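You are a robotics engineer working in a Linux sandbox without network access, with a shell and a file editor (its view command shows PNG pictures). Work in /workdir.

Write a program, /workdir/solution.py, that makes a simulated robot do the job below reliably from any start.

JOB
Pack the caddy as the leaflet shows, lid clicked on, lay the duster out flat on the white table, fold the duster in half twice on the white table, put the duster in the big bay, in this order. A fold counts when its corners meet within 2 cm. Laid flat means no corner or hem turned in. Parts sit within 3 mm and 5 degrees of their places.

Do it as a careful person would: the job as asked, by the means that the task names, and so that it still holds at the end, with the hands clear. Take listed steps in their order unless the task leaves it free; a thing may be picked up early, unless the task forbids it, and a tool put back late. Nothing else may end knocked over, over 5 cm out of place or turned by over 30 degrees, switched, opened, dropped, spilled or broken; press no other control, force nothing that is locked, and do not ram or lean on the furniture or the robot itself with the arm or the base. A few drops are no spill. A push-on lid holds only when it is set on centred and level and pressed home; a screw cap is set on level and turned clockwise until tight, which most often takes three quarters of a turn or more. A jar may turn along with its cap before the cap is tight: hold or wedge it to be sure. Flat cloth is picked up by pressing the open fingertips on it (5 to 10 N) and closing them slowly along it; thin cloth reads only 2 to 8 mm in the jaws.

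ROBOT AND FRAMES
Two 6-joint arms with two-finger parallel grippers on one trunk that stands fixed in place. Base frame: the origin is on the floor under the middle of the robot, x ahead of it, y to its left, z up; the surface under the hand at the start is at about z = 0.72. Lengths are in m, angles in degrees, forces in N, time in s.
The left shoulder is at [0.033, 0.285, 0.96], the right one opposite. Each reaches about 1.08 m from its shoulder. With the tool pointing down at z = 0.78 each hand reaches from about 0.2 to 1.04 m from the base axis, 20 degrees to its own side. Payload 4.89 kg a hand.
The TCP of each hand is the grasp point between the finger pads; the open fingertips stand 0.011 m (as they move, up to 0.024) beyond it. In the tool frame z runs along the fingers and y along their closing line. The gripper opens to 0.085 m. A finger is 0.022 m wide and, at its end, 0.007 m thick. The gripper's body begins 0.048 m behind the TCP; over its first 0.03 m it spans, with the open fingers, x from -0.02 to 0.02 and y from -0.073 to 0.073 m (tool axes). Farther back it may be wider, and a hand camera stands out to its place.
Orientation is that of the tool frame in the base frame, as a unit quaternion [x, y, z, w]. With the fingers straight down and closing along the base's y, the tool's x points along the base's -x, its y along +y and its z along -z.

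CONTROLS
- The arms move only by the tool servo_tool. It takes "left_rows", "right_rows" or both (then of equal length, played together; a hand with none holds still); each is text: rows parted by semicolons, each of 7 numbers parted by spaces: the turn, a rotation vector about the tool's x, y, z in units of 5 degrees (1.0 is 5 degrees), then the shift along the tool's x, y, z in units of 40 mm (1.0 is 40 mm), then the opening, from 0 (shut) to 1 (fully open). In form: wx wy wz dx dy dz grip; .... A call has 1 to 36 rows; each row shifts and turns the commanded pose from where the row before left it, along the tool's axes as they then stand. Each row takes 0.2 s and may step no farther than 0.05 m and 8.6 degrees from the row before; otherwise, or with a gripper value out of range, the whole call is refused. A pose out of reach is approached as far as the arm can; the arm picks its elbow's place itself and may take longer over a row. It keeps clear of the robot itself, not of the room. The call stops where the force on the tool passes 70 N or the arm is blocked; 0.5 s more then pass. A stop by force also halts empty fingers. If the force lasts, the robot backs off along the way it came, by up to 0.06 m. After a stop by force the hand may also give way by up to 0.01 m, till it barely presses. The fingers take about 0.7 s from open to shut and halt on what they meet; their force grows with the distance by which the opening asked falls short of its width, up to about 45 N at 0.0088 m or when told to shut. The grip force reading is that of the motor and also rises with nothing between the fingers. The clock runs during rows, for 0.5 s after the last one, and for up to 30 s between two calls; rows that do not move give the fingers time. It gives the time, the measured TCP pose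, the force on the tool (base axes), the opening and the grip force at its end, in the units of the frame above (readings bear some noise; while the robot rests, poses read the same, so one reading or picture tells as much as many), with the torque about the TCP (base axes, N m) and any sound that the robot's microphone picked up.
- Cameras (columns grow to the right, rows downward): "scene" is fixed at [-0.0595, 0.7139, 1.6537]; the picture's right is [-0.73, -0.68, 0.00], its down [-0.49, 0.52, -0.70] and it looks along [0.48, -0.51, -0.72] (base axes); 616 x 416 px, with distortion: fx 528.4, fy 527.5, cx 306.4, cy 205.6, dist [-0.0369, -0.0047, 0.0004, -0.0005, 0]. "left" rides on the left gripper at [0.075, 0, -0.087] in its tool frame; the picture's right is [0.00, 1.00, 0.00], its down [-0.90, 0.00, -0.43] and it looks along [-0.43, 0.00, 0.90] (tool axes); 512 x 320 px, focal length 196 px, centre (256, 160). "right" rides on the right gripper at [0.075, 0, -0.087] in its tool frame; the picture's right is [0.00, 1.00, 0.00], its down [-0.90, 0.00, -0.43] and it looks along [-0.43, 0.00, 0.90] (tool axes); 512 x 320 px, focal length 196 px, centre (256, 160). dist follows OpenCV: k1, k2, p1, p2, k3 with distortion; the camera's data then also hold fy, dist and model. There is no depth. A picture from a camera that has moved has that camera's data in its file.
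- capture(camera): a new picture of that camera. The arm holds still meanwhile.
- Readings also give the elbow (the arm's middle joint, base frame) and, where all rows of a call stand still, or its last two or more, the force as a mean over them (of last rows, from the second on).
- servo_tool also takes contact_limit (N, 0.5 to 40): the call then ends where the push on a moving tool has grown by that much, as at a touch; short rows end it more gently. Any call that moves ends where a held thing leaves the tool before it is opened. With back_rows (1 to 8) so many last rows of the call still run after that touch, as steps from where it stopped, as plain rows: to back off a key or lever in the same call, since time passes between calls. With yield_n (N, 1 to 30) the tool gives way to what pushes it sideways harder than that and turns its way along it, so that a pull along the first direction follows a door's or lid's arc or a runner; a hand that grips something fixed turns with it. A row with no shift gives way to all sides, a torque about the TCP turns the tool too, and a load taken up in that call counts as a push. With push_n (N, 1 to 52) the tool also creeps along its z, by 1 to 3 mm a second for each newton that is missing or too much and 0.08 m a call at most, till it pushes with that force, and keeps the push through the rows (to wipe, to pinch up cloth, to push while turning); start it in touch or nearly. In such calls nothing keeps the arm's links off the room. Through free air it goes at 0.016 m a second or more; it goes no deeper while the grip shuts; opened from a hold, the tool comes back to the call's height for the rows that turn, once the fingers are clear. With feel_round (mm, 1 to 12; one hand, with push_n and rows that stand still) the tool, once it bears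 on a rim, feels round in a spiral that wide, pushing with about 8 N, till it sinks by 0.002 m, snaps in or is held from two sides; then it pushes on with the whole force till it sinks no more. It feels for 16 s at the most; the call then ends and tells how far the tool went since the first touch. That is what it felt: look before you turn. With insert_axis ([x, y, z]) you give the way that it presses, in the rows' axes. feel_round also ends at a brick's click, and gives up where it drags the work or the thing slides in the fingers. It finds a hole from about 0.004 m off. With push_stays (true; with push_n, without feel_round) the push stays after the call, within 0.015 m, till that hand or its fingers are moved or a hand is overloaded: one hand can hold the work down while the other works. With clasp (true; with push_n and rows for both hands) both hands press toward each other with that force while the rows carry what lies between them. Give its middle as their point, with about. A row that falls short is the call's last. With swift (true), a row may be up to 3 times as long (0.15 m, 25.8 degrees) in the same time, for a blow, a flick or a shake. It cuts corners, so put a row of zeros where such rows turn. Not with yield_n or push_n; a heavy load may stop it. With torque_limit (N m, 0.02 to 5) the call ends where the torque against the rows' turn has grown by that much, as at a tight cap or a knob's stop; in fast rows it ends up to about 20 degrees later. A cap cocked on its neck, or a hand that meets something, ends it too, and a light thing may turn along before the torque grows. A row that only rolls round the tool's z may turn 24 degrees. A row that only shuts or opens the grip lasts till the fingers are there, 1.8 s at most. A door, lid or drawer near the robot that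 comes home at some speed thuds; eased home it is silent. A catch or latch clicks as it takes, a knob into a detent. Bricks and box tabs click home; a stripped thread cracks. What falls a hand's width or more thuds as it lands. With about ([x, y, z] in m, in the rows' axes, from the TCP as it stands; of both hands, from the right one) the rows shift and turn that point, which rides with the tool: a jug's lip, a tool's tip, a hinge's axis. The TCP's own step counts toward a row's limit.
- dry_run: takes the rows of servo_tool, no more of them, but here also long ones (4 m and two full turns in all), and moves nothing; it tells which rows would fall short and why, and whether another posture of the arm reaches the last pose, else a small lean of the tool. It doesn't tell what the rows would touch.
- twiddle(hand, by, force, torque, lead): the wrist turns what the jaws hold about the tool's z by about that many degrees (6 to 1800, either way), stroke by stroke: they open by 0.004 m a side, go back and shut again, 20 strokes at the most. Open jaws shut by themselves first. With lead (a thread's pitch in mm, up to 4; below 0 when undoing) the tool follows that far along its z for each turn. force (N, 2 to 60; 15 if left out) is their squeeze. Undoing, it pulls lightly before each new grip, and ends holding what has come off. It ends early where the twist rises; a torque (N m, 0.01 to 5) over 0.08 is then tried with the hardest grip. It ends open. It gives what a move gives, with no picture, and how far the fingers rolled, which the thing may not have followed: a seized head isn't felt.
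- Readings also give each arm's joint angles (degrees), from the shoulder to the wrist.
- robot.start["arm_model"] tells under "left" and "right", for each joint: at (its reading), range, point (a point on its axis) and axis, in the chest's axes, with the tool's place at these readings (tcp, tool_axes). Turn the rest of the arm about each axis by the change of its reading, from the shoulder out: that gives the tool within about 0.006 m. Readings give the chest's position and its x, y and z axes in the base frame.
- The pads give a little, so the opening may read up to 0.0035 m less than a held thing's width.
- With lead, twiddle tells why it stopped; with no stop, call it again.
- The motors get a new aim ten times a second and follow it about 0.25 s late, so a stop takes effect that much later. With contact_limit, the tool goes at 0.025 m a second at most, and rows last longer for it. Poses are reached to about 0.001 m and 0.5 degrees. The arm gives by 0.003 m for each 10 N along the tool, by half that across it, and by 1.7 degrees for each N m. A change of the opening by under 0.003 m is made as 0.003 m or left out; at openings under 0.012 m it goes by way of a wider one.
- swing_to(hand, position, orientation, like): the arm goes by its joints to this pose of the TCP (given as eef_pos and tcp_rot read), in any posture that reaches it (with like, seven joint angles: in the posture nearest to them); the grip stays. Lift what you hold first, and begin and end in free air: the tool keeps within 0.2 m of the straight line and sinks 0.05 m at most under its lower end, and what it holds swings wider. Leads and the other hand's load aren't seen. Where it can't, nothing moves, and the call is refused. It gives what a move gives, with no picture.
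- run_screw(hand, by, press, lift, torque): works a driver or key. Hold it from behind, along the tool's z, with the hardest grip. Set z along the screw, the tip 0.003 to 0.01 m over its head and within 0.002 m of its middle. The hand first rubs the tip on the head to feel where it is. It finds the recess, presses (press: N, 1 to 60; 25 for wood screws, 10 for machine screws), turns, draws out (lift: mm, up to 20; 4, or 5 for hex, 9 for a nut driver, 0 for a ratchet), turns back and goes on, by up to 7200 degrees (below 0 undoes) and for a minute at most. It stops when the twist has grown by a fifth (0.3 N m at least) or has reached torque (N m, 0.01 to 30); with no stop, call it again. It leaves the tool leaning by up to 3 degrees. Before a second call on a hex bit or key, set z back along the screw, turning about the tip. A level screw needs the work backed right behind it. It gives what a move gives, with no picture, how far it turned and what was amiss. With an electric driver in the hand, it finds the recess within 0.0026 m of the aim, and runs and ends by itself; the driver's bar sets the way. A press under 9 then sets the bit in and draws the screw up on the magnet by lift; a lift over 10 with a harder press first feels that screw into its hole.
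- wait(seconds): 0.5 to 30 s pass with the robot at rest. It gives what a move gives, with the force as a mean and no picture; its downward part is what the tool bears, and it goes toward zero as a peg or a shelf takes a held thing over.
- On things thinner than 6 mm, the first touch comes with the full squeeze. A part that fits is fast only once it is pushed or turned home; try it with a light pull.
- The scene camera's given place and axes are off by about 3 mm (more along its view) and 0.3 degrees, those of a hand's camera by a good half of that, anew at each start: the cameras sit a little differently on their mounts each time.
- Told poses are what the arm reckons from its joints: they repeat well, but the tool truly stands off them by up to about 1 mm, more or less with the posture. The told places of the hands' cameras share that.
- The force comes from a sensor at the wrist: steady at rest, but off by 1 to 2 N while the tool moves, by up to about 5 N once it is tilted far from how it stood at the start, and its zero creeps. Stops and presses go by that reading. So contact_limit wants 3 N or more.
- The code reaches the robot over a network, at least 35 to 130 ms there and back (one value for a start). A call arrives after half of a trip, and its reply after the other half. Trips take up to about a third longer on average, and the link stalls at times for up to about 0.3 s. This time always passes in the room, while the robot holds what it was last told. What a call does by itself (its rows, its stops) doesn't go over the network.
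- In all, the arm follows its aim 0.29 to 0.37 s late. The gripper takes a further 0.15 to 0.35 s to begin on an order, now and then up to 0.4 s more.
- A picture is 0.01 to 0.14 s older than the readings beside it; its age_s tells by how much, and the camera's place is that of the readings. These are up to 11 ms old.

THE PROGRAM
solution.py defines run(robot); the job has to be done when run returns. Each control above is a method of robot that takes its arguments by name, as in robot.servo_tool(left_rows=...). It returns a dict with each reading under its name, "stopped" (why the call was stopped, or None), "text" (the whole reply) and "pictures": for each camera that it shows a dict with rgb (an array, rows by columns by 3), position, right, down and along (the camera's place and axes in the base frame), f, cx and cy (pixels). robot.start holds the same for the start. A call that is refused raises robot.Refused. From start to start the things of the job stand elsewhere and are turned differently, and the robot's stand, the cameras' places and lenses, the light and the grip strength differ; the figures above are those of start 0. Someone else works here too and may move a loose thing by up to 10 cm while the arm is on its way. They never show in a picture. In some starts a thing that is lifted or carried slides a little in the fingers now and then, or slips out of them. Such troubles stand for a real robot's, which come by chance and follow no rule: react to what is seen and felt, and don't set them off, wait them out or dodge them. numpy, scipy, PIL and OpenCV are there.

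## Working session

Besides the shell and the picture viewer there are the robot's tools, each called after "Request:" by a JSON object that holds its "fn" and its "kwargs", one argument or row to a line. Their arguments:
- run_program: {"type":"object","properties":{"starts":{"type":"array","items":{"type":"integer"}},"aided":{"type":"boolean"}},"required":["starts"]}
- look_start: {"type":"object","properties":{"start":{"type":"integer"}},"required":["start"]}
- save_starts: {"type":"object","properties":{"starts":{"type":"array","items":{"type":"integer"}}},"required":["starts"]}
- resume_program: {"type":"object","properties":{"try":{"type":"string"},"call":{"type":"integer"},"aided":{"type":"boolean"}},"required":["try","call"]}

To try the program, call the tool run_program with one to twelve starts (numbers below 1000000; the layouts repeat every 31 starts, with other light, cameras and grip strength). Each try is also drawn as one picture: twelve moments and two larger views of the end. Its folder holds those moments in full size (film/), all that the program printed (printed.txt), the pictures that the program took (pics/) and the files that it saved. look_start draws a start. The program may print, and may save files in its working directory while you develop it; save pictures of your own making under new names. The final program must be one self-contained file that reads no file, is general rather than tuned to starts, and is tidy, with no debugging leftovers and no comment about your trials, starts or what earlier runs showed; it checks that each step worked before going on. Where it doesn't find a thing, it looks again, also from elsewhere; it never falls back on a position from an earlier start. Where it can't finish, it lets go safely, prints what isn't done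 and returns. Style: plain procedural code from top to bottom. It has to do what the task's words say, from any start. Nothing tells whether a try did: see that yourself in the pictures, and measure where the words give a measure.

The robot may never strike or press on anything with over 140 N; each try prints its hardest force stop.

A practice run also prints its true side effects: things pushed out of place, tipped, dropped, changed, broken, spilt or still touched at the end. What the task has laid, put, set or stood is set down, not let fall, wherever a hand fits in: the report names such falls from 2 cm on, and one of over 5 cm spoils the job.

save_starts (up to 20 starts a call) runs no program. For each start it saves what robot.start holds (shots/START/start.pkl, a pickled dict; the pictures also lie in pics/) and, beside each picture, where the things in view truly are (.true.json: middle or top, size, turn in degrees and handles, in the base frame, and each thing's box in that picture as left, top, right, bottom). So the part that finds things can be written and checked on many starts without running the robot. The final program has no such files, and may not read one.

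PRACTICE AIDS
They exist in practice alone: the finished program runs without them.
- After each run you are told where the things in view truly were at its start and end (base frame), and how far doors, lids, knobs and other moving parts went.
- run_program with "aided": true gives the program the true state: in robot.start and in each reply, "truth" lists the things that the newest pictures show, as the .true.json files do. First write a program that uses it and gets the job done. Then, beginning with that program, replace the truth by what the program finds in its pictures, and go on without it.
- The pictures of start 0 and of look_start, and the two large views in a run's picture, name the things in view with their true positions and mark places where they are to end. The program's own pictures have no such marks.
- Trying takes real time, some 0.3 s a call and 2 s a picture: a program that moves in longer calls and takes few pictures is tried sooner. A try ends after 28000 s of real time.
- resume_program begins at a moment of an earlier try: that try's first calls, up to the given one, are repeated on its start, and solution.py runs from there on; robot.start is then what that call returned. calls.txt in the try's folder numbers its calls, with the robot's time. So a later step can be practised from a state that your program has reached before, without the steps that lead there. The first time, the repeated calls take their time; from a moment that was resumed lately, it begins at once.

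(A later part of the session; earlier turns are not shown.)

```bash
cd /workdir; cat src/b_pictures.py; cat src/c_things.py
```

```text
# ---------------------------------------------------------------- pictures

def snap(robot, hand):
    """A picture from a hand's camera, with the hand's pose and a mask of what its gripper leaves free."""
    view = dict(robot.capture(camera=hand)["pictures"][hand])
    view["hand"], view["pose"], view["width"] = hand, where(hand), width(hand)
    view = remounted(view, now["mount"][hand])
    view["free"] = gripper_free(view)
    view["colour"] = balanced(view)
    return view


def remounted(view, error):
    """The view from a camera that sits off by this shift (m) and turn (degrees) in its own axes."""
    frame = np.stack([view["right"], view["down"], view["along"]], 1).astype(float)
    right, down, along = (frame @ turn(error[3:])).T
    return dict(view, position=view["position"] + frame @ error[:3], right=right, down=down, along=along)


def gripper_free(view):
    """Where in a hand's picture the gripper itself is not."""
    rows, columns = view["rgb"].shape[:2]
    half = view["width"] / 2
    reach = tip_length(view["width"])
    hidden = np.zeros((rows, columns), np.uint8)
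    frame, tcp = axes(view["pose"]), view["pose"][:3]
    pad = [(x, y, z) for x in (-0.014, 0.014) for y in (half - 0.002, half + 0.011) for z in (reach + 0.003, -0.02)]
    link = [(x, y, z) for x in (-0.016, 0.018) for y, z in ((half - 0.003, reach - 0.03), (half + 0.022, reach - 0.026),
                                                           (0.075, -0.06), (0.012, -0.055))]
    body = [(x, y, z) for x in (-0.03, 0.022) for y in (0.0, 0.045) for z in (-0.046, -0.06)]
    for part in (pad, link, body):
        for side in (-1, 1):
            points = project(view, tcp + (np.array(part) * [1, side, 1]) @ frame.T)
            cv2.fillConvexPoly(hidden, cv2.convexHull(np.round(points).astype(np.int32)), 1)
    return hidden == 0


def balanced(view):
    """The picture's colours, scaled so that the white table reads about (1, 1, 1)."""
    rgb = view["rgb"].astype(np.float32)
    pixels = rgb[view["free"]][::7]
    red, green, blue = pixels.T
    total = red + green + blue + 1
    pale = (np.abs((red - blue) / total - 0.04) < 0.085) & (np.abs((2 * green - red - blue) / total) < 0.05) & (blue > 70)
    if pale.mean() > 0.1:
        now["white", view["hand"]] = np.median(pixels[pale], axis=0)
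    return rgb / now.get(("white", view["hand"]), np.float32([195, 183, 170]))


def project(view, points):
    """The pixels (column, row) at which points of the base frame show."""
    d = np.asarray(points, float) - view["position"]
    depth = np.maximum(d @ view["along"], 1e-3)
    return np.stack([view["f"] * (d @ view["right"]) / depth + view["cx"] - 0.5,
                     view["f"] * (d @ view["down"]) / depth + view["cy"] - 0.5], -1)


def on_level(view, pixels, z):
    """The points at height z that show at these pixels."""
    pixels = np.asarray(pixels, float)
    rays = (view["along"] + (pixels[..., :1] + 0.5 - view["cx"]) / view["f"] * view["right"]
            + (pixels[..., 1:] + 0.5 - view["cy"]) / view["f"] * view["down"])
    return view["position"] + rays * (z - view["position"][2]) / np.minimum(rays[..., 2:], -1e-3)


def make_grid(low, high, cell):
    """A map of the table: rows run along x and columns along y."""
    shape = np.ceil((np.array(high[:2]) - low[:2]) / cell).astype(int)
    return {"low": np.array(low[:2], float), "cell": cell, "shape": tuple(shape)}


def grid_places(grid, cells=None):
    cells = np.moveaxis(np.indices(grid["shape"]), 0, -1) if cells is None else np.asarray(cells, float)
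    return grid["low"] + cells * grid["cell"]


def grid_sample(grid, values, places, outside=0.0):
    cells = (np.asarray(places, float)[..., :2] - grid["low"]) / grid["cell"]
    return ndimage.map_coordinates(values.astype(np.float32), np.moveaxis(np.atleast_2d(cells), -1, 0),
                                   order=1, cval=outside)


def with_height(places, z):
    places = np.asarray(places, float)[..., :2]
    return np.concatenate([places, np.full(places.shape[:-1] + (1,), z)], -1)


def from_above(view, grid, z):
    """A picture redrawn on a map at height z, and the cells that it really shows."""
    pixels = project(view, with_height(grid_places(grid), z)).astype(np.float32)
    colour = cv2.remap(view["colour"], pixels[..., 0], pixels[..., 1], cv2.INTER_LINEAR)
    seen = cv2.remap(view["free"].astype(np.float32), pixels[..., 0], pixels[..., 1], cv2.INTER_LINEAR) > 0.999
    return colour, seen


def viewpoint(hand, target, height, yaw=0.0, slant=0.0):
    """A pose from which the camera, this high over the target, has it in the picture's clear upper part."""
    ahead = toward(yaw)
    for back in np.arange(0.0, 0.5, 0.03):
        away = unit(np.array(target[:2]) - now["shoulder"][hand][:2])
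        camera = np.append(target[:2] - ahead * height * math.tan(math.radians(slant)) - away * back, TABLE_Z + height)
        sight = np.array(target[:2]) - camera[:2]
        p = pose(camera, 0.0, yaw, unit(sight) * math.degrees(math.atan2(length(sight), height)) - 10 * ahead)
        p[:3] = camera - axes(p) @ CAMERA_ON_TOOL
        if arm_stretch(hand, p)[0] < 0.8:
            break
    return p


# ---------------------------------------------------------------- the caddy and its parts
# A place is [x, y, heading of the thing's length]. The caddy's own axes run from its middle
# toward the big bay and to the left; seats are given in them.

FLOOR_Z, PLATE_Z, WALL_Z, HOLDER_Z = 0.726, 0.738, 0.748, 0.74
CADDY_SIZE, HOLDER_SIZE = (0.302, 0.212), (0.09, 0.044)
BAY_MIDDLE = (0.036, 0.0)
PLAY = 0.0012
PARTS = {
    "tin": {"size": (0.052, 0.052), "height": 0.033, "round": True, "grip": 0.016, "seat": (-0.115, 0.070), "rest": FLOOR_Z},
    "lid": {"size": (0.054, 0.054), "height": 0.011, "round": True, "grip": 0.0025, "seat": (-0.115, 0.070), "rest": 0.753},
    "cork": {"size": (0.05, 0.035), "height": 0.03, "round": False, "grip": 0.016, "seat": (-0.115, 0.007), "rest": FLOOR_Z},
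    "brush": {"size": (0.016, 0.016), "height": 0.084, "round": True, "grip": 0.022, "seat": (-0.115, -0.083), "rest": FLOOR_Z},
    "stick": {"size": (0.014, 0.014), "height": 0.06, "round": False, "grip": 0.027, "seat": (-0.115, -0.042), "rest": FLOOR_Z},
}

# Mixes of red, green and blue that read higher on a thing than round it.
WARM, RED, DARK, BROWN = (1.0, 0.0, -1.0), (1.0, -1.6, 0.6), (-0.4, -0.4, -0.2), (0.4, -0.2, -0.8)

# For each thing's top: its size, its height, and the ranges of its colour's depth and hue.
TOPS = {
    "caddy": (CADDY_SIZE, PLATE_Z, (0.1, 0.5), (0.24, 0.65)),
    "holder": (HOLDER_SIZE, HOLDER_Z, (0.12, 0.4), (0.33, 0.75)),
    "cork": ((0.048, 0.033), 0.75, (0.24, 0.55), (0.34, 0.62)),
    "tin": ((0.046, 0.046), 0.753, (0.3, 0.7), (0.16, 0.4)),
    "lid": ((0.052, 0.052), 0.731, (0.12, 1.0), (0.78, 1.6)),
}


def in_base(place, points):
    points = np.asarray(points, float)
    return np.concatenate([place[:2] + spun(points, place[2]), points[..., 2:]], -1)


def seat_of(name):
    caddy = now["places"]["caddy"]
    return np.append(in_base(caddy, PARTS[name]["seat"]), caddy[2])


def solid(size, levels, rounded=False, middle=(0.0, 0.0)):
    """The corners of an upright box or cylinder, at each of the given heights."""
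    unit_shape = [toward(a) for a in range(0, 360, 6)] if rounded else [(1, 1), (-1, 1), (-1, -1), (1, -1)]
    return np.vstack([with_height(np.array(unit_shape) * size / 2 + middle, z) for z in levels])


def part_solid(name, foot, margin=0.0):
    part = PARTS[name]
    return solid(np.array(part["size"]) + 2 * margin, (foot, foot + part["height"] + margin), part["round"])


def outline_model(name, foot=TABLE_Z):
    """A thing's outlines, each as (corners, colour mix, the faces that are no part of it as (axis, value))."""
    if name == "caddy":
        joint = BAY_MIDDLE[0] - 0.115
        blocks = [solid((0.072, CADDY_SIZE[1]), (TABLE_Z, PLATE_Z), middle=(joint - 0.036, 0.0)),
                  solid((0.23, CADDY_SIZE[1]), (TABLE_Z, WALL_Z), middle=BAY_MIDDLE)]
        pockets = [solid(np.array(part["size"]) + PLAY, (PLATE_Z,), part["round"], part["seat"])
                   for part in PARTS.values() if part["rest"] == FLOOR_Z]
        return [(block, WARM, [(0, joint)]) for block in blocks] + [(pocket, DARK, []) for pocket in pockets]
    if name == "holder":
        return [(solid(HOLDER_SIZE, (TABLE_Z, HOLDER_Z)), WARM, [])]
    if name == "tin":
        return [(solid((0.047, 0.047), (foot + 0.0332,), True), WARM, [])]
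    if name == "brush":
        return [(solid((0.016, 0.016), (foot + 0.02, foot + 0.042), True), RED, [(2, foot + 0.02), (2, foot + 0.042)])]
    if name == "stick":
        return [(solid((0.0136, 0.0136), (foot + 0.022, foot + 0.06)), DARK, [(2, foot + 0.022)])]
    if name == "lid":
        return [(solid((0.0525, 0.0525), (foot, foot + 0.0107), True), RED, [])]
    bevelled = [solid((0.0475, 0.032), (foot, foot + 0.03)), solid((0.0495, 0.034), (foot + 0.001, foot + 0.029))]
    return [(np.vstack(bevelled), BROWN, [])]


def covered(view, solids):
    """The view, with these solids counted as hiding what lies behind them."""
    hidden = np.zeros(view["free"].shape, np.uint8)
    for corners in solids:
        if ((corners - view["position"]) @ view["along"]).min() > 0.01:
            cv2.fillConvexPoly(hidden, cv2.convexHull(np.round(project(view, corners)).astype(np.int32)), 1)
    return dict(view, free=view["free"] & (hidden == 0))


def sample(picture, pixels):
    return ndimage.map_coordinates(picture.astype(np.float32), [pixels[..., 1], pixels[..., 0]], order=1)


def find_edges(view, place, model, reach):
    """Search the picture across the model's outlines, `reach` pixels either way.

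    Gives the model's points, the outward directions there, the pixels of the edges, and which were found."""
    found = []
    for corners, mix, unseen in model:
        pixels = project(view, in_base(place, corners))
        hull = cv2.convexHull(pixels.astype(np.float32), returnPoints=False)[:, 0]
        points, normals = [], []
        for i, j in zip(hull, np.roll(hull, -1)):
            span = pixels[j] - pixels[i]
            if length(span) > 2000 or any(np.allclose(corners[[i, j], axis], value) for axis, value in unseen):
                continue
            count = max(1, int(length(span) / 2))
            shares = ((np.arange(count) + 0.5) / count)[slice(1, -1) if count > 4 else slice(None)]
            points += [corners[i] + share * (corners[j] - corners[i]) for share in shares]
            normals += [-leftward(unit(span))] * len(shares)
        if not points:
            continue
        points, normals = np.array(points), np.array(normals)
        steps = np.arange(-reach - 1.5, reach + 1.6, 0.25)
        across = project(view, in_base(place, points))[:, None] + steps[:, None] * normals[:, None]
        shade = view["colour"] @ np.float32(mix)
        profile = sum(sample(shade, across + side * normals[:, None, ::-1] * [1, -1]) for side in (-1, 0, 1)) / 3
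        drop = -ndimage.gaussian_filter1d(profile, 2.5, axis=1, order=1, mode="nearest") * 4
        best = 6 + np.argmax((drop * (1 - 0.4 * (steps / reach) ** 2))[:, 6:-6], axis=1)
        around = best[:, None] + np.arange(-4, 5)
        peak = np.take_along_axis(drop, around, 1)
        weights = np.maximum(peak - 0.6 * peak.max(1, keepdims=True), 1e-9)
        offset = (steps[around] * weights).sum(1) / weights.sum(1)
        shown = sample(view["free"], across).min(1) > 0.99
        edges = across[:, 0] + (offset - steps[0])[:, None] * normals
        found.append([values[shown] for values in (points, normals, edges, peak.max(1) > 0.015)])
    return [np.concatenate(values) for values in zip(*found)] if found else [np.zeros((0, n)) for n in (3, 2, 2)] + [np.zeros(0, bool)]


def fit_outlines(views, place, model, reaches=(6, 3, 2), also=()):
    """Move a place till the model's outlines lie on the pictures' edges, and give what was found.

    `also` may free the thing's "rise" and the camera's error on its "mount". "match" is the share of edges met."""
    scale = np.array([0.004, 0.004, 4.0, 0.004] + [0.002] * 3 + [0.2] * 3)
    loose = np.array([True] * 3 + ["rise" in also] + ["mount" in also] * 6)
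    state = np.concatenate([place, np.zeros(7)])
    for reach in reaches:
        lifted = [(corners + [0, 0, state[3]], mix, [(axis, value + state[3] * (axis == 2)) for axis, value in unseen])
                  for corners, mix, unseen in model]
        edges = [find_edges(remounted(view, state[4:]), state[:3], lifted, reach) for view in views]

        def moved(step):
            trial = state.copy()
            trial[loose] += step * scale[loose]
            return trial

        def misfit(step):
            trial = moved(step)
            rise = [0, 0, trial[3] - state[3]]
            gaps = [((project(remounted(view, trial[4:]), in_base(trial[:3], points + rise)) - pixels) * normals).sum(1)[sharp]
                    for view, (points, normals, pixels, sharp) in zip(views, edges)]
            return np.concatenate(gaps + [0.3 * ((trial - state) / scale)[:4], (trial / scale)[4:]])

        answer = least_squares(misfit, np.zeros(loose.sum()), loss="cauchy", f_scale=reach / 5)
        state = moved(answer.x)
    match = np.sum(np.abs(answer.fun[:-10]) < 0.9) / max(12, sum(len(found[0]) for found in edges))
    return {"place": state[:3], "rise": state[3], "mount": state[4:], "match": match}


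def refit(views, place, model, also=()):
    """Fit a thing that has hardly moved, trying further starts where the outlines lock onto the wrong edges."""
    fits = [fit_outlines(views, place, model, (3, 2, 2), also)]
    for start in ((0.0, 0.0), (0.004, 0.0), (-0.004, 0.0), (0.0, 0.004), (0.0, -0.004)):
        if max(fit["match"] for fit in fits) < 0.85:
            fits.append(fit_outlines(views, place + [*start, 0.0], model, (4, 2, 2) if any(start) else (10, 4, 2), also))
    return max(fits, key=lambda fit: fit["match"])


def depth_and_hue(colour):
    """How strong a warm colour is (0 on the table), and its hue from yellow (0) to red (1)."""
    red, green, blue = np.moveaxis(colour, -1, 0)
    return (red - blue) / (red + blue + 0.05), (red - green) / np.maximum(red - blue, 0.02)


def between(values, limits):
    return np.clip(0.5 + np.minimum(values - limits[0], limits[1] - values) / 0.06, 0, 1)


def standing_solid(name, margin=0.0):
    """The corners of a thing where it is known to stand."""
    if name in PARTS:
        corners = part_solid(name, now["feet"][name], margin)
    else:
        size, top = (CADDY_SIZE, WALL_Z) if name == "caddy" else (HOLDER_SIZE, HOLDER_Z)
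        corners = solid(np.array(size) + 2 * margin, (TABLE_Z, top))
    return in_base(now["places"][name], corners)


def likely_places(views, name, low, high):
    """The places within a box where a thing's top shows with clear table round it, the best first."""
    size, z, depths, hues = TOPS[name]
    cell, rim = (0.004, 0.016) if name == "caddy" else (0.002, 0.01)
    wooden = [standing_solid(other, 0.002) for other in ("caddy", "holder") if other in now["places"] and name not in (other, "caddy")]
    grid = make_grid(np.array(low) - size[0], np.array(high) + size[0], cell)
    like, count = np.zeros((2,) + grid["shape"], np.float32)
    clutter = np.full(grid["shape"], np.inf, np.float32)
    for view in views:
        colour, seen = from_above(view, grid, z)
        apart = from_above(covered(view, wooden), grid, z)[1]
        seen = seen if name in ("tin", "lid") else apart
        depth, hue = depth_and_hue(colour)
        like += seen * between(depth, depths) * between(hue, hues)
        count += seen
        clutter = np.where(apart, np.minimum(clutter, 1 - between(depth, (-0.2, 0.11))), clutter)
    like, clutter = np.where(count > 0, like / np.maximum(count, 1), 0.2), np.where(np.isinf(clutter), 0.2, clutter)
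    reach = int((length(size) / 2 + 2 * rim) / cell)
    offsets = (np.moveaxis(np.indices((2 * reach + 1,) * 2), 0, -1) - reach) * cell
    angles = [0] if size[0] == size[1] else range(-90, 90, 5 if name == "caddy" else 10)
    scores = []
    for angle in angles:
        local = spun(offsets, -angle)
        beyond = np.linalg.norm(local, axis=-1) - size[0] / 2 if size[0] == size[1] else (np.abs(local) - np.array(size) / 2).max(-1)
        inner, outer = np.float32(beyond < 0), np.float32((beyond > 2 * cell) & (beyond < 2 * cell + rim))
        scores.append(cv2.filter2D(like, -1, inner / inner.sum()) - cv2.filter2D(clutter, -1, outer / outer.sum()))
    places = grid_places(grid)
    score = np.max(scores, axis=0) * ((places >= low) & (places <= high)).all(-1)
    peaks = np.argwhere((score == ndimage.maximum_filter(score, 15)) & (score > 0.45))
    peaks = sorted(map(tuple, peaks), key=lambda peak: -score[peak])[:3]
    return [np.append(places[peak], angles[int(np.argmax([s[peak] for s in scores]))]) for peak in peaks]


def find_thing(views, name, low, high, reaches):
    """Where a thing stands on the table within a box, or None."""
    for place in likely_places(views, name, low, high):
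        fits = [fit_outlines(views, place + [0, 0, about], outline_model(name), reaches)
                for about in {"caddy": (0, 180), "cork": (0, 90)}.get(name, (0,))]
        fit = max(fits, key=lambda fit: fit["match"])
        log("FIND", name, place, fit["place"], fit["match"])  # dev
        if fit["match"] > 0.45:
            return np.append(fit["place"][:2], wrap(fit["place"][2]))
    return None


def fill_holder(views, holder):
    """Note the holder's place, and those of the brush and the stick in it: the stick is the dark one."""
    ends = [in_base(holder, [way * 0.025, 0.0]) for way in (1, -1)]
    if "holder" in now["places"]:
        stick_first = toward(now["places"]["holder"][2]) @ toward(holder[2]) > 0
    else:
        shades = []
        for end in ends:
            spots = [(view, project(view, with_height([end], z))) for view in views for z in (0.765, 0.775, 0.782)]
            shades.append(np.median([sample(view["colour"][..., 1], at)[0] for view, at in spots if sample(view["free"], at)[0] > 0.99] or [1.0]))
        stick_first = shades[0] < shades[1]
    now["places"]["holder"] = holder + [0, 0, 0 if stick_first else 180]
    for name, end in zip(("stick", "brush"), ends if stick_first else ends[::-1]):
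        if name in now["in holder"]:
            now["places"][name], now["feet"][name] = np.append(end, holder[2]), 0.725


# ---------------------------------------------------------------- a part that lies anyhow
# A lie is [x, y, z of the part's middle, its turn from upright as a rotation vector in degrees].

COLOUR_CELLS = (20, 24, 24, 10)


def upright_lie(name, place, foot):
    return np.array([place[0], place[1], foot + PARTS[name]["height"] / 2, 0.0, 0.0, place[2]])


def pieces_of(name):
    """A part's differently coloured pieces, as corners about its middle, the lower one first."""
    part = PARTS[name]
    half, step = part["height"] / 2, 4 if part["round"] else 1
    if name == "brush":
        return [solid(part["size"], (-half, 0.0), True)[::step], solid((0.018, 0.018), (0.0, half), True)[::step]]
    wax = [solid((0.046, 0.046), (half,), True)[::step]] if name == "tin" else []
    return [solid(part["size"], (-half, half), part["round"])[::step]] + wax


def lying(corners, lie):
    return lie[:3] + corners @ turn(lie[3:]).T


def drawn(view, pieces):
    """Which of the pieces, counted from 1, shows at each pixel of a window, and that window."""
    outlines = [cv2.convexHull(np.round(np.clip(project(view, piece), -999, 999) * 8).astype(np.int32)) for piece in pieces]
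    points, size = np.vstack(outlines)[:, 0] // 8, view["free"].shape[::-1]
    low, high = np.clip(points.min(0), 0, np.array(size) - 1), np.clip(points.max(0) + 2, 1, size)
    labels = np.zeros((high - low)[::-1], np.uint8)
    for label, outline in enumerate(outlines, 1):
        cv2.fillConvexPoly(labels, (outline - 8 * low).astype(np.int32), label, shift=3)
    return labels, (slice(low[1], high[1]), slice(low[0], high[0]))


def colour_cells(view):
    """Each pixel's cell in a table of brightness, warmth, redness and speckle."""
    red, green, blue = np.moveaxis(cv2.GaussianBlur(view["colour"], (0, 0), 0.7), -1, 0) + 0.02
    shade = np.log(red + green + blue)
    speckle = np.sqrt(np.maximum(cv2.cornerMinEigenVal(shade, 3), 1e-8))
    shares = ((shade + 1.6) / 3.2, (red - blue) / (red + blue) + 0.2, (red - 2 * green + blue) / (red + blue) + 0.4,
              (np.log(cv2.medianBlur(speckle, 5)) + 7) / 4)
    return np.ravel_multi_index([(share * count).astype(int) for share, count in zip(shares, COLOUR_CELLS)], COLOUR_CELLS, mode="clip")


def colour_table(cells):
    counts = np.bincount(cells, minlength=np.prod(COLOUR_CELLS)).reshape(COLOUR_CELLS)
    return ndimage.gaussian_filter(counts / max(1, len(cells)), (1.6, 0.8, 0.6, 0.8), mode="nearest").ravel()


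def learn_colours(views, name):
    """Note the colours of a part's pieces from views of it as it stands."""
    lie = upright_lie(name, now["places"][name], now["feet"][name])
    pieces = [lying(piece, lie) for piece in pieces_of(name)]
    if name in now["in holder"]:
        pieces = [np.maximum(piece, [-9.0, -9.0, HOLDER_Z + 0.002]) for piece in pieces]
    samples = [[] for _ in pieces]
    for view in views:
        labels, window = drawn(view, pieces)
        for label, cells in enumerate(samples, 1):
            cells += list(colour_cells(view)[window][ndimage.binary_erosion(labels == label) & view["free"][window]])
    now["colours", name] = [colour_table(np.array(cells, int)) for cells in samples]


def with_likeness(views, name):
    """The views, each with how much its pixels look like each piece of the part, from -1 to 1."""
    others = [standing_solid(other, 0.001) for other in now["places"] if other in PARTS and other not in (name, "tin")]
    cells = [colour_cells(view) for view in views]
    usual = 3 * colour_table(np.concatenate([c[view["free"]] for c, view in zip(cells, views)])) + 1e-7
    tables = [((table - usual) / (table + usual)).astype(np.float32) for table in now["colours", name]]
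    if name == "tin":
        tables[0] *= 0.3  # its shiny wall takes on the colour of what is round it
    return [dict(view, likeness=[np.where(covered(view, others)["free"], table[c], np.float32(-0.2)) for table in tables])
            for c, view in zip(cells, views)]


def lie_score(views, pieces, lie):
    """The likeness summed over the pixels at which the part would show, and their number."""
    pieces = [lying(piece, lie) for piece in pieces]
    total, count = 0.0, 1
    for view in views:
        labels, window = drawn(view, pieces)
        total += sum(likeness[window][labels == label].sum() for label, likeness in enumerate(view["likeness"], 1))
        count += np.count_nonzero(labels)
    return total, count


def find_lie(views, name, spot, reach):
    """How a part lies within reach of a spot, or None if it does not show."""
    views, pieces, chance = with_likeness(views, name), pieces_of(name), np.random.default_rng(0)
    places = grid_places(make_grid(spot - reach, spot + reach, 0.005))
    points = np.stack([with_height(places, z) for z in TABLE_Z + np.arange(0.006, 0.06, 0.008)]).reshape(-1, 3)
    votes = sum(sample(cv2.GaussianBlur(np.max(view["likeness"], axis=0) + 1, (0, 0), 4), project(view, points)) for view in views)

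    def climb(lie, steps, first, last):
        score = lie_score(views, pieces, lie)[0]
        for size in np.geomspace(first, last, steps):
            trial = lie + size * chance.normal(size=6) * [0.001, 0.001, 0.001, 3.0, 3.0, 3.0] * (chance.random(6) < 0.5)
            trial[2] += max(0.0, TABLE_Z - lying(np.vstack(pieces), trial)[:, 2].min())
            better = lie_score(views, pieces, trial)[0]
            if better > score:
                score, lie = better, trial
        return score, lie

    turns = [[0.0, 0.0, about] for about in (0.0, 60.0, 120.0)] + [[*toward(about) * 90, 0.0] for about in range(0, 360, 45)]
    turns += [Rotation.from_euler("xz", [90, about], degrees=True).as_rotvec(degrees=True) for about in (45, 90, 135)]
    tries = [climb(np.append(points[np.argmax(votes)], start), 120, 6.0, 2.0) for start in turns]
    tries = [climb(lie, 400, 3.0, 0.4) for _, lie in sorted(tries, key=lambda found: -found[0])[:4]]
    lie = max(tries, key=lambda found: found[0])[1]
    total, count = lie_score(views, pieces, lie)
    log("LIE", name, lie[:3], turn(lie[3:])[:, 2], total / count, TRUTH.get(TN[name], {}).get("centre"), TRUTH.get(TN[name], {}).get("tilt"))  # dev
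    return lie if total / count > 0.1 else None
```

```bash
cd /workdir; cat src/d_packing.py
```

```text
# ---------------------------------------------------------------- finding the way among the things

PACKER = "left"


def gripper_balls(p, gap):
    """The hand as balls: their middles in the base frame and their radii."""
    half, tip = gap / 2, tip_length(gap)
    balls = [(x, side * (half + 0.004), z, 0.004) for x in (-0.007, 0.0, 0.007) for side in (-1, 1) for z in (tip - 0.004, tip - 0.018)]
    balls += [(0.0, side * y, z, radius) for side in (-1, 1) for y, z, radius in
              ((half + 0.011, tip - 0.036, 0.013), (half / 2 + 0.034, -0.04, 0.016), (0.053, -0.066, 0.02), (0.018, -0.066, 0.02))]
    balls += [(0.0, 0.0, -0.11, 0.042)] + [(0.08, y, -0.1, 0.02) for y in (-0.02, 0.02)]
    balls = np.array(balls)
    return p[:3] + balls[:, :3] @ axes(p).T, balls[:, 3]


def clearance(middles, radii, beside):
    """The least gap between the balls and the known things, other than those named."""
    things = []
    for name, place in now["places"].items():
        if name == "caddy":
            things += [(place, CADDY_SIZE, PLATE_Z, False),
                       (np.append(in_base(place, BAY_MIDDLE), place[2]), (0.23, CADDY_SIZE[1]), WALL_Z, False)]
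        elif name == "holder":
            things.append((place, HOLDER_SIZE, HOLDER_Z, False))
        elif name not in beside:
            part = PARTS[name]
            things.append((place, part["size"], now["feet"][name] + part["height"], part["round"]))
    least = 1.0
    for place, size, top, rounded in things:
        local = spun(middles[:, :2] - place[:2], -place[2])
        aside = np.linalg.norm(local, axis=1) - size[0] / 2 if rounded else np.linalg.norm(np.maximum(np.abs(local) - np.array(size) / 2, 0), axis=1)
        least = min(least, (np.hypot(np.maximum(aside, 0), np.maximum(middles[:, 2] - top, 0)) - radii).min())
    if now.get("heap") is not None:
        aside = np.linalg.norm(middles[:, None, :2] - now["heap"], axis=2).min(1)
        least = min(least, (np.hypot(aside, np.maximum(middles[:, 2] - 0.745, 0)) - radii).min() + 0.006)
    return least


def way_round(a, b):
    """The level stations from pose a to pose b that keep the hand away from the leaflet behind the caddy."""
    caddy = now["places"]["caddy"]
    local = [spun(p[:2] - caddy[:2], -caddy[2]) for p in (a, b)]
    if max(local[0][0], local[1][0]) < 0.1 or max(local[0][1], local[1][1]) < -0.2:
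        return [a, b]
    corner = in_base(caddy, [0.05, min(local[0][1], local[1][1])])
    return [a, np.concatenate([corner, (a[2:] + b[2:]) / 2]), b]


def travel(robot, p, **options):
    """Bring the empty packing hand to a pose, over the top of everything on the table."""
    here = where(PACKER)
    z = max(0.86, here[2], p[2])
    stations = way_round(at_height(here, z), at_height(p, z)) if length(here[:2] - p[:2]) > 0.03 else []
    go(robot, {PACKER: [leaned_to_reach(PACKER, station) for station in stations] + [p]}, rest=1, **options)


def look_over(robot, spot, height=0.45):
    p = viewpoint(PACKER, np.array(spot, float), height)
    here = where(PACKER)
    go(robot, {PACKER: [leaned_to_reach(PACKER, at_height(here, max(here[2], min(p[2], 1.05)))), p],
               "right": [at_height(where("right"), max(1.0, where("right")[2])), rest_pose("right")]}, rest=1, opening=FULL_OPEN)
    return snap(robot, PACKER)


# ---------------------------------------------------------------- looking for things

def find_caddy(robot):
    """Find the caddy from high above, and give the views that were taken."""
    views = []
    for spot in ((0.44, 0.12), (0.68, 0.08), (0.6, 0.35), (0.6, -0.15)):
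        views.append(look_over(robot, spot))
        place = find_thing(views, "caddy", (0.25, -0.3), (1.0, 0.7), (4, 2)) if len(views) > 1 else None
        if place is not None:
            now["places"]["caddy"] = place
            return views
    raise Trouble("the caddy is not to be seen")


def find_parts(robot, names, views=()):
    """Find loose things from high above, looking from more places while any is missing."""
    caddy, views, missing = now["places"]["caddy"], list(views), list(names)
    if len(views) < 2 or caddy[0] > 0.6:
        views.append(look_over(robot, caddy[:2] + [0.12, -0.24]))
    for spot in ((-0.08, -0.24), (0.2, -0.3), (0.0, -0.45), (0.0, 0.0), None):
        for name in list(missing):
            place = find_thing(views, name, caddy[:2] + [-0.2, -0.6], caddy[:2] + [0.38, -0.11], (3, 2))
            if place is not None:
                missing.remove(name)
                note_place(views, name, place)
        if not missing:
            outline = duster_outline(views, caddy[:2] + [0.0, -0.46])
            now["heap"] = None if outline is None else outline[::10]
            return
        if spot:
            views = views[-1:] + [look_over(robot, caddy[:2] + spot, 0.4)]
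    raise Trouble("the %s is not to be seen" % missing[0])


def note_place(views, name, place):
    if name == "holder":
        fill_holder(views, place)
    else:
        now["places"][name], now["feet"][name] = place, TABLE_Z


def caddy_views(views, held=()):
    hiding = [standing_solid(name, 0.003) for name in now["packed"]] + list(held)
    return [covered(view, hiding) for view in views]


def learn_camera(robot):
    """See the pockets from three sides, which tells how the hand's camera really sits on its mount."""
    for _ in range(3):
        caddy = now["places"]["caddy"]
        views = []
        for yaw in (-80, 0, 100):
            travel(robot, leaned_to_reach(PACKER, pose(in_base(caddy, [-0.1, -0.01]), 0.82, yaw)))
            views.append(snap(robot, PACKER))
        fit = fit_outlines(caddy_views(views), caddy, outline_model("caddy"), (10, 5, 2, 2), ["mount"])
        log("MOUNT", fit["mount"], fit["match"], fit["place"])  # dev
        if fit["match"] > 0.8:
            now["places"]["caddy"], now["mount"][PACKER] = fit["place"], now["mount"][PACKER] + fit["mount"]
            return
        find_caddy(robot)
    raise Trouble("the caddy's pockets do not show clearly")


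# ---------------------------------------------------------------- taking a part

def hold_of(p, xy, foot):
    """A hand's pose as it would be if the part that it grips stood at the origin and the hand headed along x."""
    return pose(spun(p[:2] - xy, -p[3]), p[2] - foot, 0.0, spun(p[4:], -p[3]))


def holding_at(hold, place, z):
    """The hand's pose that puts the foot of the held part at a place."""
    return pose(in_base(place, hold[:2]), z + hold[2], place[2], spun(hold[4:], place[2]))


def held_foot(hold, p):
    return np.append(p[:2] - spun(hold[:2], p[3]), p[3]), p[2] - hold[2]


def seated_pose(name, hold):
    """The hand's pose that seats a part. The stick goes in with the jaws across the row of pockets."""
    return holding_at(hold, seat_of(name) + [0, 0, -90 if name == "stick" else 0], PARTS[name]["rest"])


def plan_grasp(name):
    """The pose and opening for taking a part, clear of its neighbours and with the least lean, and what it will read.

    A cork that is only in reach by its ends is taken so, to be brought nearer."""
    part, place, foot = PARTS[name], now["places"][name], now["feet"][name]
    options = []
    for yaw in np.arange(-110, 151, 10) if part["round"] else wrap(place[2], 90) + np.arange(-90, 181, 90):
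        by_ends = name == "cork" and abs(wrap(yaw - place[2], 180)) > 45
        thick = part["size"][0 if by_ends else 1]
        for p in level_poses(PACKER, place[:2], foot + part["grip"], yaw, thick, most=40):
            if by_ends or reachable(PACKER, seated_pose(name, hold_of(p, place[:2], foot))):
                for spare in (0.024, 0.012):
                    room = min(clearance(*gripper_balls(raised(p, up), thick + spare), [name]) for up in (0.0, 0.015))
                    cost = abs(yaw - 20) / 200 + length(p[4:]) / 25 + max(0.0, 0.008 - room) / 0.003 + (0.024 - spare) * 40
                    options.append((cost + 2 * by_ends, p, thick + spare, thick))
                break
    if not options:
        raise Trouble("the %s is out of reach" % name)
    return min(options, key=lambda option: option[0])[1:]


def hover_over(name, p):
    return leaned_to_reach(PACKER, at_height(p, max(p[2] + 0.03, now["feet"][name] + PARTS[name]["height"] + 0.042)))


def look_closely(robot, name):
    """Hover over a part till it is seen right under the hand. Gives the plan to take it, or None."""
    slim = name in ("brush", "stick")
    for _ in range(4):
        p = plan_grasp(name)[0]
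        over, views = hover_over(name, p), []
        for yaw in (math.copysign(65, 40 - p[3]), 0)[not slim:]:
            travel(robot, leaned_to_reach(PACKER, over + [0, 0, 0, yaw, 0, 0]), opening=FULL_OPEN)
            views.append(snap(robot, PACKER))
        sought = "holder" if name in now["in holder"] else name
        if sought in TOPS:
            known = now["places"][sought]
            fit = fit_outlines(views[-1:], known, outline_model(sought), (9, 4, 2))
            place = fit["place"] if fit["match"] > 0.85 else find_thing(views[-1:], sought, known[:2] - 0.14, known[:2] + 0.14, (7, 3, 2))
            if place is None:
                find_parts(robot, [sought])
                continue
            note_place(views, sought, place)
        if slim:
            fit = fit_outlines(views, now["places"][name], outline_model(name, now["feet"][name]), (5, 2, 2))
            log("SLIM", name, fit["place"] - now["places"][name], fit["match"])  # dev
            if fit["match"] < 0.55:
                continue
            now["places"][name] = fit["place"] if sought == name else np.append(fit["place"][:2], now["places"][name][2])
        grasp = plan_grasp(name)
        if length(grasp[0][:2] - over[:2]) < 0.012:
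            if ("colours", name) not in now:
                learn_colours(views, name)
            return grasp
    return None


def holds():
    return abs(width(PACKER) - now["thick"]) < 0.004


def grip_at(robot, p, over, gap, thick, doubt=0.004):
    """Go from a pose over a part down onto it and shut the jaws. Tells whether they hold it; if not, they come back."""
    now["thick"] = thick
    go(robot, {PACKER: over}, opening=gap, rest=1)
    if not move(robot, {PACKER: p}, contact_limit=5, rest=1) or miss(PACKER, p) < 0.005:
        set_jaws(robot, [PACKER], max(0.0, thick - 0.012), 3)
        move(robot, {PACKER: where(PACKER)}, opening=0.0)
        if abs(width(PACKER) - thick) < doubt:
            now["thick"] = width(PACKER) if doubt > 0.004 else thick
            return True
    set_jaws(robot, [PACKER], gap)
    move(robot, {PACKER: np.atleast_2d(over)[::-1]})
    return False


def take(robot, name):
    """Grip a part that stands on the table or in the holder. Gives the hold, or None."""
    for _ in range(3):
        grasp = look_closely(robot, name)
        if grasp is None:
            break
        p, gap, thick = grasp
        top = now["feet"][name] + PARTS[name]["height"]
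        if grip_at(robot, p, [hover_over(name, p), at_height(p, max(p[2], top + 0.03))], gap, thick):
            grip, place = where(PACKER), now["places"][name]
            across = toward(grip[3] + 90)
            return hold_of(grip, place[:2] + across * ((grip[:2] - place[:2]) @ across + now["jaws off"]), now["feet"][name])
    return None


# ---------------------------------------------------------------- putting a part in

def carry(robot, name, load, goal):
    """Carry a load, given as points in the tool's axes, to a pose, as low as the things on the way allow.

    Tells whether it is still held."""
    here = where(PACKER)
    stations = way_round(here, at_height(goal, here[2]))
    route = np.vstack([np.linspace(a, b, 20) for a, b in zip(stations, stations[1:])])
    for p in route:
        while p[2] < 0.9:
            points = p[:3] + load @ axes(p).T
            if min(clearance(*gripper_balls(p, now["thick"]), [name]), clearance(points, 0.0, [name]), points[:, 2].min() - TABLE_Z) > 0.01:
                break
            p[2] += 0.003
    route[:, 2] = np.maximum.accumulate(ndimage.maximum_filter1d(route[:, 2], 5))
    stopped = move(robot, {PACKER: route[0]}, speed=0.08) or move(robot, {PACKER: [*route, goal]}, speed=0.15, rest=1)
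    if stopped and holds():
        move(robot, {PACKER: [at_height(where(PACKER), route[-1, 2]), route[-1], goal]}, speed=0.1, rest=1)
    if holds() and miss(PACKER, goal) > 0.008:
        raise Trouble("the %s could not be carried to its place" % name)
    return holds()


def load_of(name, hold):
    return (part_solid(name, 0.0)[::5 if PARTS[name]["round"] else 1] - hold[:3]) @ axes(hold)


def note_caddy(place):
    now["places"]["caddy"] = place
    now["places"].update({name: seat_of(name) for name in now["packed"]})


def refit_caddy(view, hiding):
    """Correct the caddy's place from a close view. Tells whether it showed there."""
    fit = refit(caddy_views([view], hiding), now["places"]["caddy"], outline_model("caddy"))
    log("CADDY", fit["place"] - now["places"]["caddy"], fit["match"])  # dev
    if fit["match"] > 0.75:
        note_caddy(fit["place"])
    return fit["match"] > 0.75


def aim(robot, name, hold):
    """Hold the part over its seat and see the two together. Gives the hold as it is seen, or None if the part is lost."""
    for _ in range(4):
        over = raised(seated_pose(name, hold), 0.024 if name == "lid" else 0.036)
        if not carry(robot, name, load_of(name, hold), over):
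            return None
        view = snap(robot, PACKER)
        place, foot = held_foot(hold, view["pose"])
        if name in ("tin", "lid"):
            fit = refit([view], place, outline_model(name, foot), ["rise"])
            off = spun(fit["place"][:2] - place[:2], -place[2])
            log("HELD", name, off, fit["rise"], fit["match"])  # dev
            if fit["match"] > 0.7:
                hold = hold - [*off, fit["rise"], 0, 0, 0]
                now["jaws off"] = np.clip(now["jaws off"] + off[1], -0.002, 0.002)
        if refit_caddy(view, [in_base(place, part_solid(name, foot, 0.004))]):
            return hold
        if move(robot, {PACKER: leaned_to_reach(PACKER, raised(over, 0.1))}, rest=1):
            return None
        spot = now["places"]["caddy"][:2]
        place, foot = held_foot(hold, where(PACKER))
        view = covered(snap(robot, PACKER), [in_base(place, part_solid(name, foot, 0.004))])
        place = find_thing([view], "caddy", spot - 0.14, spot + 0.14, (8, 4, 2))
        if place is not None:
            note_caddy(place)
    raise Trouble("the caddy does not show clearly")


def lower_in(robot, name, seated):
    """Lower the held part into its seat, feeling round if it meets the rim. Tells whether it got past the rim."""
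    rim = 0.006 if name == "lid" else PLATE_Z - FLOOR_Z
    move(robot, {PACKER: [at_height(seated, where(PACKER)[2] - 0.006), raised(seated, -0.003)]}, contact_limit=5)
    for radius, enough in ((2, 0.003), (4, rim - 0.0035)):
        log("DEPTH", name, where(PACKER)[:3] - seated[:3])  # dev
        if where(PACKER)[2] - seated[2] > enough and holds():
            down = (axes(where(PACKER)).T @ [0.0, 0.0, -1.0]).tolist()
            play(robot, {PACKER: [(where(PACKER), 0.0)] * 2}, push_n=12, feel_round=radius, insert_axis=down)
    return where(PACKER)[2] - seated[2] < rim - 0.002 and holds()


def release(robot, rise):
    """Open the jaws a little and draw them up off the part."""
    set_jaws(robot, [PACKER], now["thick"] + 0.009)
    move(robot, {PACKER: leaned_to_reach(PACKER, raised(where(PACKER), rise))}, speed=0.12)
    set_jaws(robot, [PACKER], FULL_OPEN)


def set_down(robot, name, load, grips):
    """Stand the load on a clear spot of the table, the hand turned as one of these poses. Gives the spot, or None."""
    options = []
    for grip in grips:
        points = load @ axes(grip).T
        for spot in in_base(now["places"]["caddy"], grid_places(make_grid((-0.12, -0.33), (0.17, -0.16), 0.025)).reshape(-1, 2)):
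            p = np.concatenate([spot - points.mean(0)[:2], [TABLE_Z - points[:, 2].min()], grip[3:]])
            if reachable(PACKER, p) and reachable(PACKER, raised(p, 0.03)):
                room = min(0.06, clearance(with_height([spot], TABLE_Z), 0.0, [name]) - 0.02, 3 * clearance(*gripper_balls(p, now["thick"] + 0.01), [name]))
                options.append((0.05 * abs(length(spot - now["shoulder"][PACKER][:2]) - 0.6) + abs(grip[3]) / 20000 - room, p, spot))
    if not options:
        raise Trouble("there is no room to set the %s down" % name)
    _, p, spot = min(options, key=lambda option: option[0])
    if not carry(robot, name, load, raised(p, 0.018)):
        return None
    move(robot, {PACKER: raised(p, -0.012)}, contact_limit=4)
    release(robot, PARTS[name]["height"] + 0.02)
    return spot


def turned_about(p, yaws):
    return [pose(p, p[2], yaw, spun(p[4:], yaw - p[3])) for yaw in yaws]


# ---------------------------------------------------------------- when a part has got away

def look_for(robot, name):
    """Find how a part lies that is not where it should be, beginning under the hand."""
    spot = tips(PACKER)[:2]
    caddy = now["places"]["caddy"]
    for reach, z, yaws in ((0.1, 0.86, (-60, 25, 110)), (0.3, 1.08, (-60, 25, 110)), (0.1, 0.86, (-90, 0, 90)), (0.4, 1.08, (-90, 0, 90))):
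        stand = spot if z < 1 else in_base(caddy, [-0.05, -0.14])
        views = []
        for yaw in yaws:
            travel(robot, leaned_to_reach(PACKER, pose(np.minimum(stand, [caddy[0] + 0.05, 9]) if stand[1] > caddy[1] - 0.18 else stand, z, yaw)), opening=FULL_OPEN)
            views.append(snap(robot, PACKER))
        lie = find_lie(views, name, stand, reach)
        if lie is not None and z < 1 and length(lie[:2] - spot) < 0.07:
            refit_caddy(views[1], [lying(np.vstack(pieces_of(name)) * 1.2, lie)])
            return lie
        spot = spot if lie is None else lie[:2]
    raise Trouble("the %s got away and is not to be seen" % name)


def own_axes(name, lie):
    """A part's axes as it lies, turned over if it is the same either way up, and its tilt."""
    frame = turn(lie[3:])
    if name in ("cork", "stick") and frame[2, 2] < 0:
        frame = frame * [1, -1, -1]
    return frame, math.degrees(math.acos(np.clip(frame[2, 2], -1, 1)))


def bring_to_table(robot, name, lie):
    """Grip a part however it lies and set it on the table, tipped upright if the hand has room to lean."""
    frame, tilt = own_axes(name, lie)
    corners = lying(np.vstack(pieces_of(name)), lie)
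    tipping = 0.0 if tilt < 35 else min(tilt, 90.0)
    if tipping and tilt < 150:
        headings = heading(frame[:, 2]) + np.array([0, 180])
    else:
        headings = np.arange(0, 360, 20) if PARTS[name]["round"] else heading(frame[:, 0]) + np.arange(0, 360, 90)
    options = []
    for yaw in wrap(headings - 20) + 20:
        way = toward(yaw) * (-1 if tilt >= 150 or toward(yaw) @ frame[:2, 2] > 0 else 1)
        thick = np.ptp(corners[:, :2] @ toward(yaw + 90))
        for lean, tipped in ((0.55 * tipping, tipping), (0.0, 0.0), (15.0, 0.0), (-15.0, 0.0), (30.0, 0.0), (-30.0, 0.0)):
            spot = lie[:2] + way * min(0.008, PARTS[name]["height"] / 2 - 0.008) * tipped / 90
            for depth in (0.012, 0.002):
                p = tips_pose(spot, max(corners[:, 2].min() + 0.002, lie[2] - depth), yaw, way * lean, thick)
                gap = min(FULL_OPEN, thick + 0.018)
                balls = gripper_balls(p, gap)
                if reachable(PACKER, p) and (balls[0][:, 2] - balls[1])[-2:].min() > TABLE_Z + 0.025:
                    cost = max(0.0, 0.004 - clearance(*balls, [name])) / 0.001 + 2 * (tipped < tipping) + abs(lean) / 200 + abs(yaw) / 400 - 30 * depth
                    options.append((cost, p, gap, thick, p - [0, 0, 0, 0, *(way * tipped)]))
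    if not options:
        raise Trouble("the %s lies out of reach" % name)
    _, p, gap, thick, tipped = min(options, key=lambda option: option[0])
    log("BRING", name, tilt, _, p, thick, tipped[4:])  # dev
    travel(robot, leaned_to_reach(PACKER, raised(p, 0.09)), opening=gap)
    if grip_at(robot, p, raised(p, corners[:, 2].max() - lie[2] + 0.025), gap, thick, 0.009):
        p = where(PACKER)
        if not move(robot, {PACKER: raised(p, 0.004 + 0.035 * (miss(PACKER, tipped) > 0.02))}, speed=0.08):
            set_down(robot, name, (corners - p[:3]) @ axes(p), turned_about(tipped, (-45, 0, 45, 90, 135)))


def recover(robot, name):
    """Find a part that got away and stand it on the table again. Tells whether it turned out to sit in its seat."""
    part = PARTS[name]
    now["in holder"].discard(name)
    for _ in range(6):
        set_jaws(robot, [PACKER], min(FULL_OPEN, width(PACKER) + 0.01))
        move(robot, {PACKER: leaned_to_reach(PACKER, at_height(where(PACKER), max(0.86, where(PACKER)[2])))}, speed=0.12)
        lie = look_for(robot, name)
        frame, tilt = own_axes(name, lie)
        foot = lie[2] - part["height"] / 2
        now["places"][name], now["feet"][name] = np.append(lie[:2], wrap(heading(frame[:, 0]), 180)), TABLE_Z
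        if tilt < 12 and length(lie[:2] - seat_of(name)[:2]) < 0.004 and foot < part["rest"] + 0.004:
            return True
        if tilt < 25 and foot < TABLE_Z + 0.008 and clearance(with_height([lie], TABLE_Z), 0.0, list(PARTS)) > part["size"][1] / 2:
            return False
        bring_to_table(robot, name, lie)
    raise Trouble("the %s could not be stood up again" % name)


# ---------------------------------------------------------------- packing

def sits_right(robot, name):
    """Look at a part that was just let go in its seat: the cork by its colour, the others by their outlines."""
    view, rest = snap(robot, PACKER), PARTS[name]["rest"]
    refit_caddy(view, [in_base(seat_of(name), part_solid(name, rest, 0.004))])
    if name == "cork":
        views = with_likeness([view], name)
        scores = [lie_score(views, pieces_of(name), upright_lie(name, seat_of(name) + [*aside, 0.0], rest))[0]
                  for aside in [(0.0, 0.0)] + [toward(way) * 0.009 for way in range(0, 360, 45)]]
        log("SITS", name, np.array(scores).round())  # dev
        return scores[0] > 0 and np.argmax(scores) == 0
    fit = fit_outlines([view], seat_of(name), outline_model(name, rest), (5, 2))
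    log("SITS", name, fit["place"] - seat_of(name), fit["match"])  # dev
    return fit["match"] > 0.5 and length(fit["place"][:2] - seat_of(name)[:2]) < 0.0035


def press_lid(robot):
    """Press the lid home with the shut fingertips. Tells whether it clicked."""
    top = PARTS["lid"]["rest"] + PARTS["lid"]["height"]
    p = level_pose(PACKER, seat_of("lid")[:2], top + 0.003, 0.0, 0.0)
    go(robot, {PACKER: raised(p, 0.015)}, opening=0.0, rest=2)
    for push in (28, 40):
        go(robot, {PACKER: p}, speed=0.08)
        play(robot, {PACKER: [(p, 0.0)] * 10}, push_n=push)
        move(robot, {PACKER: raised(p, 0.015)}, speed=0.08)
        if now["clicks"]:
            return True
    return False


def put_in(robot, name):
    """One try to take a part and seat it. Tells whether it now sits in its seat."""
    hold = take(robot, name)
    if hold is None:
        if ("colours", name) not in now or name in now["in holder"]:
            raise Trouble("the %s could not be gripped" % name)
        return recover(robot, name)
    now["in holder"].discard(name)
    now["clicks"] = 0
    by_ends = now["thick"] > PARTS[name]["size"][1]
    for _ in range(0 if by_ends else 2):
        hold = aim(robot, name, hold)
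        if hold is None:
            return recover(robot, name)
        if lower_in(robot, name, seated_pose(name, hold)):
            release(robot, PARTS[name]["height"] - PARTS[name]["grip"] + 0.025)
            return sits_right(robot, name) or recover(robot, name)
        if not holds():
            return recover(robot, name)
    set_down(robot, name, load_of(name, hold), turned_about(hold, (-50, 130) if by_ends else (0, 40)))
    return recover(robot, name)


def pack(robot, name):
    for _ in range(6):
        if put_in(robot, name):
            now["places"][name], now["feet"][name] = seat_of(name), PARTS[name]["rest"]
            if name != "lid" or press_lid(robot):
                now["packed"].append(name)
                return
            bring_to_table(robot, name, look_for(robot, name))
            recover(robot, name)
    raise Trouble("the %s would not go into its place" % name)


def pack_caddy(robot):
    views = find_caddy(robot)
    find_parts(robot, ("holder", "cork", "tin", "lid"), views)
    learn_camera(robot)
    for name in PARTS:
        pack(robot, name)
```

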